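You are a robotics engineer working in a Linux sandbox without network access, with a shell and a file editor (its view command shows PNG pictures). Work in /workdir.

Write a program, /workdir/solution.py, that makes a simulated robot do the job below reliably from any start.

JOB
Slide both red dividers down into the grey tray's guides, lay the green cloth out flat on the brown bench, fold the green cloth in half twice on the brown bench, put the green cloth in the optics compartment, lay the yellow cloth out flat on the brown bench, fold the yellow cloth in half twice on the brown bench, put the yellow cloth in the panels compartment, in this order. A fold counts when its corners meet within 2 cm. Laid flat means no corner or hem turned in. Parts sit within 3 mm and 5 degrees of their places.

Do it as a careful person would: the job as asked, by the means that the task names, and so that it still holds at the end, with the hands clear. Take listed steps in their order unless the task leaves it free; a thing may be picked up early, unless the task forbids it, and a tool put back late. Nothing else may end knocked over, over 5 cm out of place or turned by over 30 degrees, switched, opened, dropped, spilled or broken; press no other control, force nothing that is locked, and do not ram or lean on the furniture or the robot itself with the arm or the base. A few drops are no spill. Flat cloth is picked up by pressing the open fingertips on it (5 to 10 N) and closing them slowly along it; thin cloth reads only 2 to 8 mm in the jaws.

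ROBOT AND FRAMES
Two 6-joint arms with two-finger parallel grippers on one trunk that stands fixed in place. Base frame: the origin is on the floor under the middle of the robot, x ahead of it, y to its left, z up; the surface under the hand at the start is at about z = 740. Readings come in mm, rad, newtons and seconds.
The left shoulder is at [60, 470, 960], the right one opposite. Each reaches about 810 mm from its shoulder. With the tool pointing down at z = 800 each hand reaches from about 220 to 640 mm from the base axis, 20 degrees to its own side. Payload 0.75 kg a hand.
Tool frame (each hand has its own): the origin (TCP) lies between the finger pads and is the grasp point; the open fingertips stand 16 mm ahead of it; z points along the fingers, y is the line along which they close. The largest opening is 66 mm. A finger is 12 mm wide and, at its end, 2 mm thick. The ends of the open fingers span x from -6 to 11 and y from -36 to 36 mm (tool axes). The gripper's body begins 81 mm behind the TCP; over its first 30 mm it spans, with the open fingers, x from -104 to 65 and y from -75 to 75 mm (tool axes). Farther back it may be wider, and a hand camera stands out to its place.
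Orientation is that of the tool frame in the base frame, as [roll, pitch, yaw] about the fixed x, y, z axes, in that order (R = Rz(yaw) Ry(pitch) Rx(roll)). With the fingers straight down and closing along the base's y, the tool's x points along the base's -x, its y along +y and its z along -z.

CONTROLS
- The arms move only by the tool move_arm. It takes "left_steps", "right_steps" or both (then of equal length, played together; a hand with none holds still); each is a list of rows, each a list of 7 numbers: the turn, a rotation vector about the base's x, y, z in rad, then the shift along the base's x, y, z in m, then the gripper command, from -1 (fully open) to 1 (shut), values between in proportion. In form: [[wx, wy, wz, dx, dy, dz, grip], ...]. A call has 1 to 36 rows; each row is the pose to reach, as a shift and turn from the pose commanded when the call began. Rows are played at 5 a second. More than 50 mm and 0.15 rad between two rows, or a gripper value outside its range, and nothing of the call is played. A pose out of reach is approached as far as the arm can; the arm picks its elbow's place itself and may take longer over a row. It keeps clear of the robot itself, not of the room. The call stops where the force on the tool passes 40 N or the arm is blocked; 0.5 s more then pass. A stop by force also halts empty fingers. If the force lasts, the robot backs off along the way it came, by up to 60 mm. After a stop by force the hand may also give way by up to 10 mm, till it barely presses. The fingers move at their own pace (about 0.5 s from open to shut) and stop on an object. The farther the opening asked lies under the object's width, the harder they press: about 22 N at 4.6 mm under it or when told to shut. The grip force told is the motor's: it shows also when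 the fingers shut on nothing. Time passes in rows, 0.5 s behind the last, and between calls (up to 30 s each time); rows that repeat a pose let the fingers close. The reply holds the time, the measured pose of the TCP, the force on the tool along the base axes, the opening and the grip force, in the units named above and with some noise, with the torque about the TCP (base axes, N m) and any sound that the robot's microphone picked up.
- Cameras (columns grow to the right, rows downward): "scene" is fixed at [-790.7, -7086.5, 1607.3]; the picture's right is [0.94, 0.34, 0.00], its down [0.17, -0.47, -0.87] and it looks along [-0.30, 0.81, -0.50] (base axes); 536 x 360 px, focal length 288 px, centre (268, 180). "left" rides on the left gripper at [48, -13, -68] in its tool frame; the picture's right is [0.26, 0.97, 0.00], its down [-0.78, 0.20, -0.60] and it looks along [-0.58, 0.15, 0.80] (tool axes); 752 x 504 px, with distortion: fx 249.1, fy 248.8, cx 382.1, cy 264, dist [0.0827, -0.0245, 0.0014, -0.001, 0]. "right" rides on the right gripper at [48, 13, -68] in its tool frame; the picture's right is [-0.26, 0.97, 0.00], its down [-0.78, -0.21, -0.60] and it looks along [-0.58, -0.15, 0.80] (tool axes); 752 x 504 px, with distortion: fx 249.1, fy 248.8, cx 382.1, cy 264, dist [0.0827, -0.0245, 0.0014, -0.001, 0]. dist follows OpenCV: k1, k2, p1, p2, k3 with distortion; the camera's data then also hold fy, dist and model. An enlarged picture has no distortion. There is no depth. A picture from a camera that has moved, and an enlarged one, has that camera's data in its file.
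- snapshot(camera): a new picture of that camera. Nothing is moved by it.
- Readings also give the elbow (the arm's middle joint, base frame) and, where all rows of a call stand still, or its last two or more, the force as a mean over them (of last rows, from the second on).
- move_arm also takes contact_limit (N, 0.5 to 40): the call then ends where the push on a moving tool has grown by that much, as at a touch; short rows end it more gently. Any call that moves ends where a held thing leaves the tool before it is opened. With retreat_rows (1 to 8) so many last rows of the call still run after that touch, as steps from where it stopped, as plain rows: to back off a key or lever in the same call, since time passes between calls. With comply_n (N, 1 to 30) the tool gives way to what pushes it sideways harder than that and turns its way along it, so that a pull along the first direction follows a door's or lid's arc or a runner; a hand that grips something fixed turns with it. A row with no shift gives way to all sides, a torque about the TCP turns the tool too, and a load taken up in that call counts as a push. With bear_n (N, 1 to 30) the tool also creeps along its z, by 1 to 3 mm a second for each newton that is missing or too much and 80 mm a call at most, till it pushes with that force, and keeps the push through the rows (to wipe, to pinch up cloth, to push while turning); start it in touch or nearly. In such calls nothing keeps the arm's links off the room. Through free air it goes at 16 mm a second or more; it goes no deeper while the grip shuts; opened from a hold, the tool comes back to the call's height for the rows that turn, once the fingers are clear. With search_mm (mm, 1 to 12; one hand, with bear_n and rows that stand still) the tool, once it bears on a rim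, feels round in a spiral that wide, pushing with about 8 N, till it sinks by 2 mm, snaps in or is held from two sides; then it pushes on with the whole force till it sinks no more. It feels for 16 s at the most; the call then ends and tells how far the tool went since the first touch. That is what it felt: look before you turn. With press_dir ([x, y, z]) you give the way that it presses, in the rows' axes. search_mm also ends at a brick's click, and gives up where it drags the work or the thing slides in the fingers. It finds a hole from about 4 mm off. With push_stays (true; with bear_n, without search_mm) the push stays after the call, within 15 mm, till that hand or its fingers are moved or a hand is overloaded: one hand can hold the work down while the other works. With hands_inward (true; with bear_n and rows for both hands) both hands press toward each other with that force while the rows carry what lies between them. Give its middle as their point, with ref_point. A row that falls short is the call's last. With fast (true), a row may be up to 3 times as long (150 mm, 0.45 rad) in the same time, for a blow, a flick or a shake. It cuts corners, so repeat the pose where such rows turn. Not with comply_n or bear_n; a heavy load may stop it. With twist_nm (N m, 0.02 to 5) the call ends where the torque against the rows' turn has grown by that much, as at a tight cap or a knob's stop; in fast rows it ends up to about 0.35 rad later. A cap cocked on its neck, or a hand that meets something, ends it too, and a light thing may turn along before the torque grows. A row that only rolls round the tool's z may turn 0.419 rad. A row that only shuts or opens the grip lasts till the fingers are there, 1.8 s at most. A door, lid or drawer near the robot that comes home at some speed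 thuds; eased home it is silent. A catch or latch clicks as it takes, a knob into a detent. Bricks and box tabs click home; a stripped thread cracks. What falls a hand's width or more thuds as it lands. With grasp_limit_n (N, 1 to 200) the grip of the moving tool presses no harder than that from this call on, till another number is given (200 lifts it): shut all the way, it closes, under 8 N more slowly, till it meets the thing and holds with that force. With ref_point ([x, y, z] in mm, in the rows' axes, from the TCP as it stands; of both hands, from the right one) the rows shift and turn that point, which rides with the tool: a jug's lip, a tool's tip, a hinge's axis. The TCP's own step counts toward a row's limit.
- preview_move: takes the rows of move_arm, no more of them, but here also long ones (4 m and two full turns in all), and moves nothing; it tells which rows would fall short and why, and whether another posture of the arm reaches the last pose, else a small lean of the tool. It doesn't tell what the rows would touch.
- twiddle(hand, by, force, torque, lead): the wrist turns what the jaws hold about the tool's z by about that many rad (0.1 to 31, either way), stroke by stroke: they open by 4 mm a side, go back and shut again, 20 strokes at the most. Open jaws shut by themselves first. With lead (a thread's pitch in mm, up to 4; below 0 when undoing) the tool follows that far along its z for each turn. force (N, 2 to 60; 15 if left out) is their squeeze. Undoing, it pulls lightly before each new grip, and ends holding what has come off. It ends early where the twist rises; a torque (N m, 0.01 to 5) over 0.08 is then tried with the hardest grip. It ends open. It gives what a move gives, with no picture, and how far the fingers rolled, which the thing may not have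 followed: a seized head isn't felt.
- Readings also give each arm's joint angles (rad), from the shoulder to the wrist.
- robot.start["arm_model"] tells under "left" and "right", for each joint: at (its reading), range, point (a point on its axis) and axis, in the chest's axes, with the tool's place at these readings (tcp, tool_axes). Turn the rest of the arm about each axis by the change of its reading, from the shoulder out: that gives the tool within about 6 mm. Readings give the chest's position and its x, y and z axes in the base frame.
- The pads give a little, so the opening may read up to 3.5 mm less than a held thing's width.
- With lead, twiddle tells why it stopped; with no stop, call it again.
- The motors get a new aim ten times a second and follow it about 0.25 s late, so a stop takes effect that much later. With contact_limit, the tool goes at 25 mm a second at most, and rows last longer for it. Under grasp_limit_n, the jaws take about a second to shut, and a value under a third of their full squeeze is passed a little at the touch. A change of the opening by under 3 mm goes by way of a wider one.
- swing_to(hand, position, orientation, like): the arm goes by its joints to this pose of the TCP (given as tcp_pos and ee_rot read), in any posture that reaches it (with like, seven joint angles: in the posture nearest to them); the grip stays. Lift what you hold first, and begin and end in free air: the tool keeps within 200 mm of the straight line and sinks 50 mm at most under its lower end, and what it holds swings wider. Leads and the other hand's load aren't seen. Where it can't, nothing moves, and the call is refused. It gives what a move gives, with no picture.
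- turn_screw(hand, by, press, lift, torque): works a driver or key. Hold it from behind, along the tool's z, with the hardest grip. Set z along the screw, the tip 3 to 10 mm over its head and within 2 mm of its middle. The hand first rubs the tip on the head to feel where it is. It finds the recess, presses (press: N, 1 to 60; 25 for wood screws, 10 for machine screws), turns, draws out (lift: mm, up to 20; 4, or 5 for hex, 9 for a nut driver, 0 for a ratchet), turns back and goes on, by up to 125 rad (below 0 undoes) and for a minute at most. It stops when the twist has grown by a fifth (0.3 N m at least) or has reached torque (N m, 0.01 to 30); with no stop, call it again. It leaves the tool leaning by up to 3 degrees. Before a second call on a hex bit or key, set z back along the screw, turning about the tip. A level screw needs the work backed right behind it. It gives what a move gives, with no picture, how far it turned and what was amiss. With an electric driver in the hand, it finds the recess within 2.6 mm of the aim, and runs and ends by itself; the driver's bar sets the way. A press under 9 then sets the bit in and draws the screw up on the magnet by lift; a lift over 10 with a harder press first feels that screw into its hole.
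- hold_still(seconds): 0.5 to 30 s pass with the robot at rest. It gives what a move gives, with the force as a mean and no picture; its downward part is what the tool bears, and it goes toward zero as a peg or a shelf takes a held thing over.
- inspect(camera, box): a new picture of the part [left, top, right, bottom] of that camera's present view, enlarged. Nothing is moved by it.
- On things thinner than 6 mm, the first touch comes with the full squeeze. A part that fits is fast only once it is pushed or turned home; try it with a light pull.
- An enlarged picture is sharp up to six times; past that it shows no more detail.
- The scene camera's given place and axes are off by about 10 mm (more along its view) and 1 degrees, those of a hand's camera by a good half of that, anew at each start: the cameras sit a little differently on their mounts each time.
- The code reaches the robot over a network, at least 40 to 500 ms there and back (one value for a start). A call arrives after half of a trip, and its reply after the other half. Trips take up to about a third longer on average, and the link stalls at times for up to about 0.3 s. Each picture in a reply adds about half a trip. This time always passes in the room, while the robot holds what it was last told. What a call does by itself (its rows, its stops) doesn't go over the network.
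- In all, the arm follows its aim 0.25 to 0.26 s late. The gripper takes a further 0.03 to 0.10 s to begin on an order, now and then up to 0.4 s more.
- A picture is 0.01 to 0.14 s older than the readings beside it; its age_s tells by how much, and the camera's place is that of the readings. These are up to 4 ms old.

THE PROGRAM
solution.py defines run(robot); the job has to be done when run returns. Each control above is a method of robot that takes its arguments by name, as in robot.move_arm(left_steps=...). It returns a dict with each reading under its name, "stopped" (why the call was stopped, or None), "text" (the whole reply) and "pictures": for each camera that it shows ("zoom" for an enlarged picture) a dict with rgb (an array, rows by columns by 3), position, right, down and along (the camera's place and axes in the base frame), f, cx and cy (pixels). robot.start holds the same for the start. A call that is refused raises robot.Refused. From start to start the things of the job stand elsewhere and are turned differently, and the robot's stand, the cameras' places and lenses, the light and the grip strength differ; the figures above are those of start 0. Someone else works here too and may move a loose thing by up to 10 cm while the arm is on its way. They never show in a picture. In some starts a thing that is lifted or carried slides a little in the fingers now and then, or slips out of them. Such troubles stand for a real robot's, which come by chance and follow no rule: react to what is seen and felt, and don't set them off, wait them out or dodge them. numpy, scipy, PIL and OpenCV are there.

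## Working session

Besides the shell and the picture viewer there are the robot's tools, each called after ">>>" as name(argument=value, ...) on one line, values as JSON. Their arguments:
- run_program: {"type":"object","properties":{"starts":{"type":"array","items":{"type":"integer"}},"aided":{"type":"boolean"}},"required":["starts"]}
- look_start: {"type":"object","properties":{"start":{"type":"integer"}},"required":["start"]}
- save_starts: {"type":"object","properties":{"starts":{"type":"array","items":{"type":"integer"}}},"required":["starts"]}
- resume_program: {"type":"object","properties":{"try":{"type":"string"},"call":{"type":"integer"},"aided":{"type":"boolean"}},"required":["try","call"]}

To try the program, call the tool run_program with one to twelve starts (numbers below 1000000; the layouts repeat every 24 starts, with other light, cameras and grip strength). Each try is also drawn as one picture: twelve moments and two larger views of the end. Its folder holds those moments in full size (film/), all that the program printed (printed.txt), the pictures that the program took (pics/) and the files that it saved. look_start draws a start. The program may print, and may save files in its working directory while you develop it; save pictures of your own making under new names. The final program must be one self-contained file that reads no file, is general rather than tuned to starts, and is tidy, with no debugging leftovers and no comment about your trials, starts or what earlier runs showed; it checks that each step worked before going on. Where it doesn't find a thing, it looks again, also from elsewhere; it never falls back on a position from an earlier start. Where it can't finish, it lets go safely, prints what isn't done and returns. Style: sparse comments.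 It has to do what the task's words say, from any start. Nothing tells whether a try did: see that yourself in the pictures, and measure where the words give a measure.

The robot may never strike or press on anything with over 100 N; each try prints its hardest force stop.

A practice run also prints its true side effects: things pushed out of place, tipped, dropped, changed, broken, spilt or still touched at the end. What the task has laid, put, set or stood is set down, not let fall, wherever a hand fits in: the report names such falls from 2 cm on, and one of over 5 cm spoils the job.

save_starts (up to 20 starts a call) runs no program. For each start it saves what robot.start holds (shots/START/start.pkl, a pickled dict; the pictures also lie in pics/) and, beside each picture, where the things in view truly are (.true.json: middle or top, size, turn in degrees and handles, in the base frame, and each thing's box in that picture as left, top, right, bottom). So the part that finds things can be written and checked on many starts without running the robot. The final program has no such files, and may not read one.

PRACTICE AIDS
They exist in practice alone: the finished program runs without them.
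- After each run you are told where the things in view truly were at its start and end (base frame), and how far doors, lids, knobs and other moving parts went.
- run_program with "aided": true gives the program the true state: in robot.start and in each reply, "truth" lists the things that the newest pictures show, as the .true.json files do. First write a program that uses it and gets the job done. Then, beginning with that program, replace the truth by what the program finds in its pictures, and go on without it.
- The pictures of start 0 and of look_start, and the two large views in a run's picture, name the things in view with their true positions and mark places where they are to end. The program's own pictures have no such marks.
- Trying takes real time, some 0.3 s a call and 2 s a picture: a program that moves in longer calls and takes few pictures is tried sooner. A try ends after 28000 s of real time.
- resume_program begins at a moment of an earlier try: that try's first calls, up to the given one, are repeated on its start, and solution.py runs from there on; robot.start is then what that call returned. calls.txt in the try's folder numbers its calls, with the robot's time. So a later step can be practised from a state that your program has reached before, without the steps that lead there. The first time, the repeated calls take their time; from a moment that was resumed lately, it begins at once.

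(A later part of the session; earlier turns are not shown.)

```bash
cd /workdir; cat src/p3* src/p4*
```

```text
# Tip position (y to the arm's own side), yaw from the arm's bearing toward its side, outward lean.
SURVEY_POSES = [(330, 250, 1050, 0.5, -0.3), (330, 420, 1000, -1.3, -0.1), (480, 330, 900, -1.7, 0.25),
                (560, 200, 900, -0.6, 0.45), (520, 170, 960, 1.3, 0.3), (400, 150, 880, 2.2, 0.0),
                (340, 170, 900, -0.7, 0.0), (430, 300, 980, 1.7, -0.1), (330, 250, 1040, -0.4, -0.25)]


def fit_mount(arm, views):
    """Finds where the camera sits on the hand, from the outline of the open fingers."""
    brightness = np.percentile([view.colours()[3] for view in views], 75, axis=0).astype(np.float32)
    dark = opened(brightness < 0.55 * np.median(brightness[60:200, 250:500]), 1)
    edges = views[0].edges(*edge_points(dark, -brightness, 1))
    segments = finger_segments(np.median([view.width for view in views]))
    p0, R0 = arm.told_mount

    def mount(x):
        return p0 + x[:3], R0 @ rot(x[3:])

    best = (0, None)
    for depth in (0, -10, 10):
        x = np.r_[R0[:, 2] * depth, 0, 0, 0]
        for tolerance in (0.15, 0.1, 0.06, 0.03, 0.015, 0.007):
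            rays, which = edges.match(segments, *mount(x), tolerance)
            x = robust_fit(lambda y: edge_misses(rays, which, segments, *mount(y)), x, [6, 6, 9] + [0.008] * 3,
                           tolerance / 5, weight=evened(which))
        support = np.minimum(np.bincount(edges.match(segments, *mount(x), 0.004)[1], minlength=6), 40)
        if support.sum() > best[0] and (support > 5).sum() >= 5:
            best = support.sum(), x
    if best[1] is None:
        raise Failure(f"the {arm.name} camera doesn't show its fingers")
    arm.mount = mount(best[1])
    arm.errors[15:] = np.r_[R0.T @ best[1][:3], best[1][3:]]
    trace("mount", arm.name, best)  #dbg


def woodiness(plan, views, height, kinds):
    """From 1 where a cell shows these kinds to -1 where it shows grey; nearer views count more."""
    wood, grey = np.zeros((2,) + plan.xy.shape[:2])
    for view in views:
        masks, laid = view.masks(), plan.lookup(view, height)
        weight = (300 / norm(raised(plan.xy) - view.p)) ** 4
        wood += weight * laid(np.any([masks[kind] for kind in kinds], axis=0))
        grey += weight * laid(masks["grey"])
    return (wood - grey) / (wood + grey + 1e-9)


class Scene:
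    """The bench and the tray, fitted together with both arms' errors."""

    def __init__(self, arms, views):
        self.arms, self.sights = arms, []
        for arm in arms:
            fit_mount(arm, [view for view in views if view.arm is arm])
        self.priors = [np.r_[np.zeros(15), arm.errors[15:]] for arm in arms]
        for view in views:
            view.place()
            self.add(view)
        self.sketch(views)
        self.refine((0.25, 0.18, 0.12, 0.08, 0.05, 0.03, 0.015, 0.008, 0.005))

    def add(self, view):
        self.sights.append((view.arm, view.posture, view.told, view.wood_edges()))

    def sketch(self, views):
        plan = Plan((550, 0), (600, 1100), 5)
        tops = blobs(opened(woodiness(plan, views, 0, ("wood", "green", "yellow", "red")) > 0, 2), 4000)
        if not tops:
            raise Failure("the bench isn't in sight")
        centre, yaw, half = rectangle(plan.xy[tops[0]])
        self.bench = Box(raised(centre, -15), rot_z(yaw), np.r_[half, 15])
        self.tray = self.sketch_tray(views)

    def sketch_tray(self, views):
        """The tray-sized patch of the bench that shows most grey, with most wood round it."""
        plan = Plan(self.bench.centre, np.ptp(self.bench.corners(), axis=0)[:2] / 2, 6)
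        wood = woodiness(plan, views, TRAY_HALF[2], ("wood",)) * (self.bench.clearance(plan.xy) < -15)
        offsets, best = Plan((0, 0), 246, 6).xy, (-np.inf,)
        for yaw in np.arange(-15, 15) * np.pi / 30:
            gap = Box(np.zeros(3), rot_z(yaw), TRAY_HALF).clearance(offsets)
            score = cv2.filter2D(wood, -1, (gap < 30) - 2.0 * (gap < 0), borderType=cv2.BORDER_CONSTANT)
            if score.max() > best[0]:
                best = score.max(), plan.xy.reshape(-1, 2)[score.argmax()], yaw
        return Box(raised(best[1], TRAY_HALF[2]), rot_z(best[2]), TRAY_HALF)

    def track_tray(self, views, guess=None):
        """Measures the tray anew, as it is loose; tells how far it has moved."""
        sights = [(view.wood_edges().without(self.bench.corners()[self.bench.outline(view.p)], view.p, view.R, 0.015),
                   view.p, view.R) for view in views]
        tray, support = fit_box(guess or self.tray, sights, [30, 30, 0.01, 1e-4, 1e-4, 0.1],
                                (0.3, 0.2, 0.12, 0.06, 0.03, 0.015, 0.008), hollow=True)
        share = support.sum() / max(sum(len(edges.rays) for edges, _, _ in sights), 1)
        moved = norm(tray.corners() - self.tray.corners()).max()
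        trace("tray", tray.centre, np.degrees(heading(tray.R[:, 0])), support[support > 0], share, moved, [(t["centre"], t["yaw"]) for t in truth("cloth tray")])  #dbg
        if (support >= 4).sum() < (1 if moved < 3 else 2) or share < 0.5:
            raise Failure("the tray isn't where it was")
        self.tray = tray
        return moved

    def refine(self, tolerances=(0.01, 0.005)):
        size = len(ERROR_SPREAD)
        for tolerance in tolerances:
            groups, weights = [], []
            for arm in self.arms:
                sights = [sight[1:] for sight in self.sights if sight[0] is arm]
                posture = [np.array(part) for part in zip(*(sight[0] for sight in sights))]
                told = [np.array(part) for part in zip(*(sight[1] for sight in sights))]
                rays, pairs, owners = [], [], []
                for i, (p, R) in enumerate(zip(*arm.true_camera(posture, *told, arm.errors))):
                    outline = np.vstack([self.bench.outline(p), self.tray.outline(p)[:, ::-1] + 8])
                    corners = np.vstack([self.bench.corners(), self.tray.corners()])
                    found, which = sights[i][2].match(corners[outline], p, R, tolerance)
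                    rays.append(found)
                    pairs.append(outline[which])
                    owners.append(np.full(len(which), i))
                    weights.append(evened(which, 5))
                groups.append((arm, posture, told, np.vstack(rays), np.vstack(pairs), np.concatenate(owners)))

            def boxes(x):
                bench = self.bench.moved(np.r_[x[:2], 0], UP * x[2])
                bench.half[:2] += x[3:5]
                return bench, self.tray.moved(np.r_[x[5:7], 0], UP * x[7])

            def residuals(x):
                corners, misses = np.vstack([box.corners() for box in boxes(x[2 * size:])]), []
                for errors, (arm, posture, told, rays, pairs, owners) in zip(np.split(x[:2 * size], 2), groups):
                    p, R = arm.true_camera(posture, *told, errors)
                    planes = unit(np.cross(corners[pairs[:, 0]] - p[owners], corners[pairs[:, 1]] - p[owners]))
                    misses.append((apply(R[owners], rays) * planes).sum(1))
                return np.concatenate(misses)

            x = robust_fit(residuals, np.r_[self.arms[0].errors, self.arms[1].errors, np.zeros(8)],
                           np.r_[ERROR_SPREAD, ERROR_SPREAD, 80, 80, 0.2, 80, 80, 80, 80, 0.2], tolerance / 4,
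                           np.r_[self.priors[0], self.priors[1], np.zeros(8)], np.concatenate(weights), steps=2)
            self.misfit = np.median(np.abs(residuals(x)))
            self.support = sum(len(group[3]) for group in groups) / sum(len(sight[3].rays) for sight in self.sights)
            self.bench, self.tray = boxes(x[2 * size:])
            self.arms[0].errors, self.arms[1].errors = np.split(x[:2 * size], 2)
        trace("scene", self.bench.centre, self.bench.half, heading(self.bench.R[:, 0]), self.tray.centre, heading(self.tray.R[:, 0]), "px", self.misfit * 250, self.support)  #dbg
TRAVEL_HEIGHT = 110.0


def survey_pose(arm, x, y, z, yaw, lean):
    tip = vec(x, y * arm.side, z)
    bearing = arm.bearing(tip)
    return tip, tool_rotation(bearing + arm.side * yaw, lean * direction(bearing))


class Cell(Motion):
    """The robot at its bench: looking, and getting about safely."""

    def __init__(self, robot):
        super().__init__(robot)
        self.scene = None

    def snap(self, arm, around=None):
        """A picture of the arm's camera; given points, only the part that holds them, enlarged."""
        box = None
        if around is not None:
            blank = View(self.robot.start["pictures"][arm.name], arm)
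            blank.told = arm.read_p + arm.read_R @ arm.told_mount[0], arm.read_R @ arm.told_mount[1]
            blank.place()
            pixels, size = blank.project(around), np.array(blank.rgb.shape[1::-1])
            zoom = np.clip((size / np.ptp(pixels, axis=0)).min(), 1, 5)
            corner = np.clip((pixels.min(0) + pixels.max(0) - size / zoom) / 2, 0, size - size / zoom)
            box = [int(c) for c in np.r_[corner, corner + size / zoom]] if zoom > 1.3 else None
        reply = self.robot.inspect(camera=arm.name, box=box) if box else self.robot.snapshot(camera=arm.name)
        if not box:
            arm.follow(reply["pictures"][arm.name])
        view = View(reply["pictures"]["zoom" if box else arm.name], arm)
        trace_view(view, reply, "zoom" if box else "snap")  #dbg
        return view

    def survey(self):
        """Looks round from several postures and fits the scene and the arms' errors."""
        views = []
        for shift in (0.0, 0.3):
            for x, y, z, yaw, lean in SURVEY_POSES:
                self.move({arm: [survey_pose(arm, x, y, z, yaw - shift, lean)] for arm in self.arms}, rest=1)
                views += [self.snap(arm) for arm in self.arms]
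            try:
                self.scene = Scene(self.arms, views)
            except Failure as failure:
                print(failure)
                continue
            if self.scene.misfit < 0.0015 and self.scene.support > 0.6:
                for view in views:
                    view.place()
                return views
        raise Failure("the bench and the tray couldn't be measured")

    def rest_pose(self, arm):
        tip = vec(330, 330 * arm.side, BENCH_Z + 240)
        return tip, tool_rotation(arm.bearing(tip))

    def park(self, arm):
        if norm(arm.tip - self.rest_pose(arm)[0]) > 30:
            self.go({arm: self.rest_pose(arm)})

    def route(self, arm, tip, R, *opening, height=TRAVEL_HEIGHT):
        """Waypoints that rise to a safe height, cross, and come down to the pose."""
        here, now = arm.pose
        path, level = [], BENCH_Z + height
        if norm(tip[:2] - here[:2]) > 40 or norm(rotvec(R @ now.T)) > 0.5:
            if here[2] < level - 10:
                path.append((raised(here, height), now))
            if tip[2] < level - 10:
                path.append((raised(tip, height), R, *opening))
        return path + [(tip, R, *opening)]

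    def travel(self, goals, height, **options):
        """Moves the hands together, or one after the other where their ways cross."""
        routes = {arm: self.route(arm, *goal, height=height) for arm, goal in goals.items()}
        plans = [routes] + [routes | {late: [late.pose] * len(routes[early]) + routes[late]}
                            for early, late in permutations(routes, 2)]
        for plan in plans[:-1]:
            with suppress(Failure):
                return self.move(plan, **options)
        return self.move(plans[-1], **options)

    def go(self, goals, height=TRAVEL_HEIGHT, **options):
        if not self.travel(goals, height, **options):
            trace("go stopped")  #dbg
            self.move({arm: [(arm.tip + [25 * (stand_gap(*arm.pose) < 20), 0, 30], arm.pose[1])] for arm in goals})
            if not self.travel(goals, height + 30, **options):
                raise Failure("an arm is blocked on its way")

    def viewpoint(self, arm, target, height=430.0, back=230.0):
        """A pose with the camera this high and about this far back, the target clear of the fingers."""
        sight = unit(vec(-0.27, 0.11 * arm.side, 0.96))
        for extra in range(0, 500, 20):
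            way = direction(arm.bearing(target))
            eye = raised(target[:2] - way * (back + extra), height)
            pitch = np.arctan2(back + extra, eye[2] - target[2]) - np.arctan2(-sight[0], sight[2])
            R = tool_rotation(heading(way), pitch * way) @ rot(vec(np.arcsin(sight[1]), 0, 0))
            tip = eye + R @ (TIP - arm.mount[0])
            if arm.ease(tip, R) > 0.3:
                return tip, R
            if norm(eye[:2] - arm.shoulder[:2]) < 330:
                break
        return self.rest_pose(arm)

    def let_go(self):
        """Opens both hands where they are and draws them up and back."""
        for arm in self.arms:
            if arm.opening < 25:
                self.set_opening({arm: 28}, rows=2)
        self.go({arm: (*self.rest_pose(arm), MAX_OPENING) for arm in self.arms})

    def look_round(self):
        """Pictures of the whole working part of the bench."""
        views = []
        for x, y, z, yaw, lean in (SURVEY_POSES[i] for i in (0, 4, 7, 8)):
            self.go({arm: survey_pose(arm, x, y, z, yaw, lean) + (MAX_OPENING,) for arm in self.arms}, rest=1)
            views += [self.snap(arm) for arm in self.arms]
        self.scene.track_tray(views, self.scene.sketch_tray(views))
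        return views

    def look_into_tray(self):
        """Two pictures from over the tray's middle, facing either way across it."""
        arm, views = self.right, []
        for _ in range(3):
            for way in sorted((1, -1), key=lambda way: way * (arm.pose[1][:, 0] @ self.scene.tray.R[:, 1])):
                facing = way * self.scene.tray.R[:2, 1]
                tip = raised(self.scene.tray.centre[:2] - 50 * facing - 13 * across(facing), 150)
                R = arm.reaching(tip, heading(facing), lean=-0.15 * facing)
                if R is None:
                    raise Failure("the tray is out of reach")
                self.go({arm: (tip, R, MAX_OPENING)}, rest=1)
                views.append(self.snap(arm))
            if self.scene.track_tray(views[-2:]) < 15:
                break
        return views[-2:]
```

```bash
cd /workdir; cat src/p7* src/p8*
```

```text
CLOTH_SIDE = 262.0


class Tip:
    """A point that stands out of a silhouette."""

    def __init__(self, index, xy, outward, angle):
        self.index, self.xy, self.outward, self.angle = index, xy, outward, angle
        # Where a fold crosses a hem the outline is blunt; a corner is square or sharper.
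        self.trust = 0.5 * np.clip((2.2 - angle) / 0.55, 0.1, 1)


class Sheet:
    """A cloth's silhouette on the bench, with its outline anticlockwise at every mm."""

    def __init__(self, views, colour, tray, centre, reach=380.0, cell=1.5, height=2.0):
        self.views, self.colour, self.plan = views, colour, Plan(centre, reach, cell)
        cloth, bare = np.zeros((2,) + self.plan.xy.shape[:2], bool)
        on_tray = tray.clearance(self.plan.xy) < 4
        for view in views:
            masks, laid = view.masks(), self.plan.lookup(view, height)
            cloth |= laid(masks[colour])
            bare |= laid(masks["wood"] & ~masks[colour]) | on_tray & laid(~masks[colour] & ~view.fingers(3))
        parts = blobs(opened(cloth & ~bare, 1), 300 / cell ** 2)
        if not parts:
            raise Failure(f"the {colour} cloth isn't in sight")
        self.mask = parts[0]
        self.outline = evenly_spaced(self.plan.world(max(contours(self.mask, cv2.RETR_EXTERNAL), key=len)[::-1]))
        self.sure = sample(grown(bare, 5 / cell), self.plan.cells(self.outline))
        self.points = self.plan.xy[self.mask]
        self.centre, self.cover = self.points.mean(0), len(self.points) * (cell / CLOTH_SIDE) ** 2

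    def tips(self, *first):
        """The outline's convex points: those of the indices given, then the sharpest first."""
        loop, tips = self.outline, []
        chords = [(np.roll(loop, span, 0) - loop, np.roll(loop, -span, 0) - loop) for span in (14, 28)]
        angles = np.mean([(heading(back) - heading(on)) % (2 * np.pi) for back, on in chords], 0)
        for i in [*first, *np.argsort(angles)]:
            if angles[i] > 2.5 and len(tips) > 2:
                break
            if all(abs(wrap(i - tip.index, len(loop))) > 35 for tip in tips):
                tips.append(Tip(i, loop[i], -unit(unit(chords[1][0][i]) + unit(chords[1][1][i])), angles[i]))
        return tips

    def waviness(self, a, b):
        """How far the outline strays from the straight line, from one tip on to another."""
        part = np.roll(self.outline, -a.index, 0)[:(b.index - a.index) % len(self.outline)]
        return np.abs((part - a.xy) @ across(unit(b.xy - a.xy))).max()

    def edge(self, index):
        """A point of the outline, and the way out of the cloth there."""
        before, point, after = self.outline[(index + np.array([-10, 0, 10])) % len(self.outline)]
        return point, across(unit(before - after))

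    def rim_seen(self, view):
        """Where a view shows the cloth's edge against the bench."""
        masks = view.masks()
        pixels = np.vstack([np.zeros((0, 2))] + contours(masks[self.colour]))
        keep = sample(grown(masks["wood"] & ~masks[self.colour], 4) & ~view.fingers(5), pixels) & view.shows(pixels, 3)
        return view.on_plane(pixels[keep], 2.0)[:, :2]

    def motion_seen(self, views, xy, radius, spread, shift=(0.0, 0.0)):
        """How the outline round this point has moved, as a function of points, and how well it fits then."""
        points = np.vstack([self.rim_seen(view) for view in views])
        points = points[norm(points - xy - shift) < radius]
        points = points[np.unique(np.rint(points / 1.5), axis=0, return_index=True)[1]]
        normals = across(unit(np.roll(self.outline, 3, 0) - np.roll(self.outline, -3, 0)))
        x = start = np.r_[shift, 0]

        def undone(y):
            return xy + (points - xy - y[:2]) @ rot_z(y[2])[:2, :2]

        for scale in (16, 8, 4, 2, 1.5) if len(points) > 15 else ():
            nearest = norm(undone(x)[:, None] - self.outline).argmin(1)
            x = robust_fit(lambda y: ((undone(y) - self.outline[nearest]) * normals[nearest]).sum(1), x, spread,
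                           scale, start, 20 / len(points) * max(1, scale / 3) ** 2, steps=2)
        misfit = np.median(norm(undone(x) - self.outline[nearest])) if len(points) > 15 else np.inf
        trace("motion", x[:2], np.degrees(x[2]), misfit, len(points))  #dbg
        return lambda point: xy + x[:2] + rot_z(x[2])[:2, :2] @ (point - xy), misfit


def evenly_spaced(loop):
    loop = gaussian_filter1d(loop, 1.0, axis=0, mode="wrap")
    loop = np.vstack([loop, loop[:1]])
    way = np.r_[0, np.cumsum(norm(np.diff(loop, axis=0)))]
    at = np.arange(0, way[-1])
    return np.stack([np.interp(at, way, loop[:, 0]), np.interp(at, way, loop[:, 1])], 1)


def quadrangle(outline):
    """The corners of the four lines that follow an outline best: far left, near left, near right, far right."""
    centre, yaw, half = rectangle(outline)
    if abs(yaw) > np.pi / 4:
        yaw, half = wrap(yaw, np.pi / 2), half[::-1]
    lines = []
    for k in range(4):
        normal = direction(yaw + k * np.pi / 2)
        along, out = (outline - centre) @ across(normal), (outline - centre) @ normal
        keep = (np.abs(along) < 0.85 * half[1 - k % 2]) & (out > 0.6 * half[k % 2])
        x = vec(half[k % 2], 0)
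        for scale in (10, 4, 2):
            x = robust_fit(lambda y: out[keep] - y[0] - y[1] * along[keep], x, [50, 0.3], scale, prior=x)
        lines.append(np.r_[normal - x[1] * across(normal), x[0]])
    return np.array([centre + np.linalg.solve([a[:2], b[:2]], [a[2], b[2]]) for a, b in zip(lines, lines[1:] + lines[:1])])


def side_lengths(corners):
    return norm(np.roll(corners, -1, 0) - corners)


def hang_length(view, colour, top):
    """How far a cloth hangs below the point that holds it."""
    parts = blobs(view.masks()[colour], 60)
    if not parts:
        raise Failure(f"the {colour} cloth isn't in sight")
    rays, facing = view.rays(np.vstack(contours(parts[0]))) @ view.R.T, unit((top - view.p) * [1, 1, 0])
    points = view.p + rays * ((top - view.p) @ facing / np.maximum(rays @ facing, 1e-3))[:, None]
    return top[2] - points[:, 2].min()
PINCH_PUSH, SMOOTH_PUSH = 7.0, 5.0
SCOOP_GAP = 8.0
MOST_TILT = 0.3
FLING_START = 385.0
CORNER_INSET = 13
# How deep a hem, the doubled cloth's end and the folded cloth are scooped, and how far they then stand out of the hand.
HEM_DEPTH, HEM_OVERHANG = 24.0, 17.0
END_DEPTH, END_OVERHANG = 26.0, 6.0
PACK_DEPTH, PACK_OVERHANG = 30.0, 22.0


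class Grip:
    """A way to take cloth: the open fingers stand either side of xy, along the line jaw.

    In a scoop the finger that jaw points to stands a step lower, on the bare bench, and pushes the
    edge, with all its layers, against the other one. Fingers that both stand on cloth take its top layer.
    """

    def __init__(self, xy, jaw, opening, strictness=1.0, steps=(0.0, 0.0), facing=(0.0, 0.0), trust=0.0):
        self.xy, self.jaw, self.opening, self.strictness, self.steps = xy, jaw, opening, strictness, steps
        self.facing, self.trust, self.scoops = facing, trust, any(steps)


def scoop(edge, outward, depth, facing=(0.0, 0.0), steps=(1.0, 0.0)):
    return Grip(edge - outward * (depth - SCOOP_GAP) / 2, outward, depth + SCOOP_GAP, 3.5, steps, facing, 1.0)


def tilt_turn(outward, step, opening):
    """The turn that sets the outer finger this step lower."""
    return rot(min(step / max(opening, 1), MOST_TILT) * np.cross(UP, outward))


def hem_grips(sheet, first, last):
    """Scoops at both ends of the hem between these indices of the outline, the hands facing each other."""
    along, grips = unit(sheet.outline[last] - sheet.outline[first]), []
    for index, way in ((first, 1), (last, -1)):
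        edge, outward = sheet.edge(index + way * CORNER_INSET)[0], sheet.edge(index + way * 24)[1]
        grips.append(scoop(edge, unit(outward - across(along)), HEM_DEPTH, way * along))
    return grips


def tip_grip(tip):
    return Grip(tip.xy - 15 * tip.outward, across(tip.outward), 38, trust=tip.trust)


def top_grip(tip):
    return Grip(tip.xy - 38 * tip.outward, across(tip.outward), 44, 0.5, trust=tip.trust)


class Hands:
    """The ways of taking, carrying and laying down cloth."""

    def __init__(self, cell):
        self.cell = cell

    def grip_poses(self, arm, grip):
        """Costs and poses with the jaws level, as near to the grip's line as the reach allows."""
        tip, facing, options = raised(grip.xy), heading(across(grip.jaw)), []
        for yaw in facing + np.arange(24) * np.pi / 12:
            for lean in (0, 0.15, -0.15, 0.3, -0.3, 0.45, -0.45, 0.6, -0.6):
                cost = grip.strictness * abs(wrap(yaw - facing, np.pi)) + 1.5 * abs(abs(lean) - 0.3 * (not grip.scoops)) \
                    + 0.15 * abs(wrap(yaw - arm.bearing(tip)))
                R = tool_rotation(yaw, lean * direction(yaw))
                if cost < 3.6 and direction(yaw) @ grip.facing >= 0 and min(arm.ease(tip, R), arm.ease(tip + 30 * UP, R)) > 0.25 \
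                        and self.clear_of_tray(tip, R, grip.opening):
                    options.append((cost, tip, R))
        return sorted(options, key=lambda option: option[0])

    def clear_of_tray(self, tip, R, opening):
        fingers = tip + np.array([[x, side * (opening / 2 + y), z] for side in (1, -1)
                                  for x, y, z in ((5, 2, 0), (-5, 2, 0), (-20, 17, -38), (13, 17, -38))]) @ R.T
        gaps = self.cell.scene.tray.clearance(fingers)
        return gaps.min() > 4 or gaps.max() < -8

    def plan(self, grips):
        """The cost of the best poses for these grips that keep the hands apart, and the poses; or None."""
        left, right = (self.grip_poses(arm, grips[arm])[:40] if arm in grips
                       else [(0, *self.cell.rest_pose(arm))] for arm in self.cell.arms)
        for a, b in sorted(((a, b) for a in left for b in right), key=lambda pair: pair[0][0] + pair[1][0]):
            if hands_gap(a[1:], b[1:]) > 25:
                poses = {self.cell.left: a[1:], self.cell.right: b[1:]}
                return a[0] + b[0], {arm: poses[arm] for arm in grips}
        return None

    def take(self, grips, sheet=None, floor=0.0):
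        """Takes the cloth with these grips; a hand that misses tries again, wider.

        Given the sheet, a close look first makes sure that it still lies as it did.
        """
        cell, plan = self.cell, self.plan(grips)
        if not plan:
            raise Failure("the cloth is out of reach")
        idle = {arm: cell.rest_pose(arm) for arm in cell.arms}
        for wider in (0, 5, 12):
            poses, openings, outwards = {}, {}, {}
            for arm, (tip, R) in plan[1].items():
                if not wider or not self.holds(arm):
                    outward = outwards[arm] = grips[arm].scoops * np.sign(R[:2, 1] @ grips[arm].jaw) * R[:, 1]
                    openings[arm] = min(grips[arm].opening + wider, MAX_OPENING)
                    poses[arm] = tip + floor * UP - outward * wider / 2, tilt_turn(outward, grips[arm].steps[0], openings[arm]) @ R
            if poses:
                cell.go(idle | {arm: (tip + 30 * UP, R, openings[arm]) for arm, (tip, R) in poses.items()}, height=90, rest=1)
                if sheet:
                    poses = {arm: (tip + self.shift(sheet, arm, tip), R) for arm, (tip, R) in poses.items()}
                self.pinch(poses, outwards, {arm: grips[arm].steps for arm in poses})
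            idle = {}
        trace_miss(self, grips)  #dbg
        self.check_hold(grips)

    def shift(self, sheet, arm, tip):
        moved, misfit = sheet.motion_seen([self.cell.snap(arm)], tip[:2], 40, [4, 4, 0.02])
        shift = moved(tip[:2]) - tip[:2]
        if misfit > 4 or norm(shift) > 16:
            raise Failure("the cloth has moved")
        return np.r_[shift, 0]

    def pinch(self, poses, outwards, steps):
        """Presses the open fingertips down, closes them, in a scoop toward the inner one, and lifts a little."""
        cell, above = self.cell, {arm: (tip + 12 * UP, R) for arm, (tip, R) in poses.items()}
        cell.move({arm: [pose] for arm, pose in above.items()}, step=14, rest=1)
        cell.settle(above, within=1.3, tries=2)
        cell.move({arm: [(tip + (2 + 5 * norm(R[:2, 2])) * UP, R)] for arm, (tip, R) in poses.items()},
                  step=5, rest=2, push=PINCH_PUSH)
        slides, tracks = {arm: -outwards[arm] * arm.opening / 2 for arm in poses}, {arm: [] for arm in poses}
        rows = max(int(arm.opening / (2.7 if any(steps[arm]) else 5)) for arm in poses)
        for arm in poses:
            level = tilt_turn(outwards[arm], outwards[arm] @ arm.pose[1][:, 1] * -arm.pose[1][2, 1], 1).T @ arm.read_R
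            for share in np.minimum(np.arange(1, rows + 3) / rows, 1):
                R = tilt_turn(outwards[arm], np.interp(share, [0, 1], steps[arm]), max((1 - share) * arm.opening, 12)) @ level
                tracks[arm].append((arm.read_p + share * slides[arm] + (arm.read_R - R) @ TIP, R, (1 - share) * arm.opening, PINCH_PUSH))
        cell.play(tracks)
        trace("closed", [((arm.tip - poses[arm][0] - slides[arm]).round(1).tolist(), arm.width) for arm in poses])  #dbg
        cell.move({arm: [(tip + 1.2 * slides[arm] + 20 * UP, R)] for arm, (tip, R) in poses.items()}, step=7, rest=1)
        trace("took", [(arm.name[0], arm.width, int(np.degrees(yaw_and_lean(R)[0])), round(float(norm(yaw_and_lean(R)[1])), 2)) for arm, (tip, R) in poses.items()])  #dbg

    @staticmethod
    def holds(arm):
        return arm.opening == 0 and arm.width > 0.5

    def check_hold(self, arms):
        for arm in arms:
            if not self.holds(arm):
                raise Failure(f"the {arm.name} hand doesn't hold the cloth")

    @staticmethod
    def held_pose(arm, tip, yaw, lean=(0.0, 0.0), wanted=0.6):
        lean = min(lean[0], (tip[0] - STAND_FRONT - 94) / 100), lean[1]
        R = arm.reaching(tip, yaw, max_lean=0.95, lean=lean, wanted=wanted)
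        if R is None:
            raise Failure(f"the cloth is out of the {arm.name} hand's reach")
        return tip, R

    def release(self, arms, outward, sweep=20.0):
        """Opens toward the held edge, then wipes it over while rising."""
        paths, outward = {}, np.r_[outward, 0]
        for arm in arms:
            tip, R = arm.pose
            opened_at = tip + 9 * outward + 2 * UP
            paths[arm] = [(*self.held_pose(arm, opened_at + shift, *yaw_and_lean(R), wanted=0.3), 20)
                          for shift in (0, sweep * outward + 12 * UP, sweep * outward + 60 * UP)]
        self.cell.move({arm: path[:1] for arm, path in paths.items()}, step=3.5, rest=1)
        self.cell.move({arm: path[1:] for arm, path in paths.items()}, step=11)

    def smooth(self, spots, outward, reach=34.0):
        """Holds the cloth down at these spots with one finger while the other one strokes its edge flat."""
        cell, poses, ways = self.cell, {}, {}
        for arm, xy in spots.items():
            yaw = yaw_and_lean(arm.pose[1])[0]
            R = arm.reaching(raised(xy), yaw, wanted=0.25, outward=direction(yaw) * np.sign(direction(yaw - arm.bearing(xy))[0]))
            if R is not None:
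                ways[arm] = np.sign(R[:2, 1] @ outward) * R[:, 1]
                poses[arm] = raised(xy), tilt_turn(ways[arm], -2.5, reach) @ R
        if not poses:
            return
        cell.move({arm: [(tip + 35 * UP, R, 0), (tip + 12 * UP, R)] for arm, (tip, R) in poses.items()}, step=14, rest=1)
        cell.move({arm: [(tip + (3 + 5 * norm(R[:2, 2])) * UP, R)] for arm, (tip, R) in poses.items()}, step=5, rest=2, push=SMOOTH_PUSH)
        cell.play({arm: [(arm.read_p + (ways[arm] / 2 + 0.03 * UP) * w, arm.read_R, w, SMOOTH_PUSH) for w in np.minimum(np.arange(1, 10) / 7, 1) * reach]
                   for arm in poses})
        cell.move({arm: [(arm.tip + 40 * UP, R)] for arm, (tip, R) in poses.items()}, step=12)

    def pair_poses(self, middle, span, yaws, turn=0.0, lean=(0.0, 0.0)):
        """Both hands this far apart, the left one at left when turn is 0, their fingers leaning inward."""
        way = across(direction(turn))
        for inward in np.interp(span, [140, 230], [0.5, 0.2]) + np.arange(5) * 0.1:
            poses = {arm: self.held_pose(arm, middle + np.r_[way, 0] * arm.side * span / 2, yaws[arm],
                                         np.array(lean) - way * arm.side * inward) for arm in self.cell.arms}
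            if hands_gap(*poses.values()) > 22:
                break
        return poses

    def move_pair(self, steps, **options):
        self.cell.move({arm: [poses[arm] for poses in steps] for arm in self.cell.arms}, **options)

    def lift_pair(self, middle):
        """Carries what both hands hold to hang across the robot's front; gives the hands' yaws there."""
        left, right = arms = self.cell.arms
        start, span = (left.tip + right.tip) / 2, norm(left.tip - right.tip)
        turn = wrap(heading(left.tip - right.tip) - np.pi / 2)
        now = {arm: arm.bearing(arm.tip) + wrap(yaw_and_lean(arm.pose[1])[0] - arm.bearing(arm.tip)) for arm in arms}
        rise = {arm: self.held_pose(arm, raised(arm.tip, 70), *yaw_and_lean(arm.pose[1])) for arm in arms}
        for kept in (1, 0.6, 0.3, 0):
            yaws = {arm: arm.side * np.clip(arm.side * kept * (now[arm] - turn), -2.4, 0.9) for arm in arms}
            with suppress(Failure):
                steps = [self.pair_poses(start + (middle - start) * vec(share, share, high), span,
                                         {arm: now[arm] + share * (yaws[arm] - now[arm]) for arm in arms}, turn * (1 - share))
                         for share, high in ((0.15, 0.6), (0.45, 0.9), (0.75, 1), (1, 1))]
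                self.move_pair([rise] + steps, step=26)
                trace("lifted", kept, np.degrees([turn, *yaws.values()]).round(), span, left.width, right.width)  #dbg
                return yaws
        raise Failure("the hands can't lift the cloth together")

    def fling(self, y, near, yaws):
        """Swings the hanging cloth forward and brings it down, trailing, so that no hem is tucked under."""
        span = norm(self.cell.left.tip - self.cell.right.tip)
        way = [(FLING_START, 300, 0.4), (505, 300, 0.45), (628, 300, 0.5), (628, 300, 0.5), (540, 217, 0.5), (451, 133, 0.5),
               (near + 70, 50, 0.5), (near + 22, 16, 0.6), (near, 10, 0.6)]
        for share in (1, 0.6, 0.3, 0):
            with suppress(Failure):
                steps = [self.pair_poses(raised((x, y), height), span, {arm: share * yaws[arm] for arm in yaws}, lean=(lean, 0))
                         for x, height, lean in way]
                if min(hands_gap(*poses.values()) for poses in steps) > 15:
                    break
        else:
            raise Failure("the hands can't swing the cloth")
        self.move_pair(steps[:1], rest=2)
        self.move_pair(steps[1:-2], step=140, turn=0.4, fast=True)
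        self.move_pair(steps[-2:], step=18, rest=1)

    def stretch(self, most):
        """Draws the hands apart step by step till the cloth holds them back."""
        left, right = arms = self.cell.arms
        way, span = unit(left.tip - right.tip), norm(left.tip - right.tip)
        if span > most - 12:
            return
        for _ in range(14):
            self.cell.move({arm: [(arm.tip + arm.side * 9 * way, arm.pose[1])] for arm in arms}, step=5)
            before, span = span, norm(left.tip - right.tip)
            if span - before < 9 or span > most - 9 or not all(map(self.holds, arms)):
                break
        self.cell.move({arm: [(arm.tip - arm.side * (18 - span + before) / 2 * way, arm.pose[1])] for arm in arms})
        trace("stretch", span, norm(left.tip - right.tip), left.width, right.width)  #dbg
```

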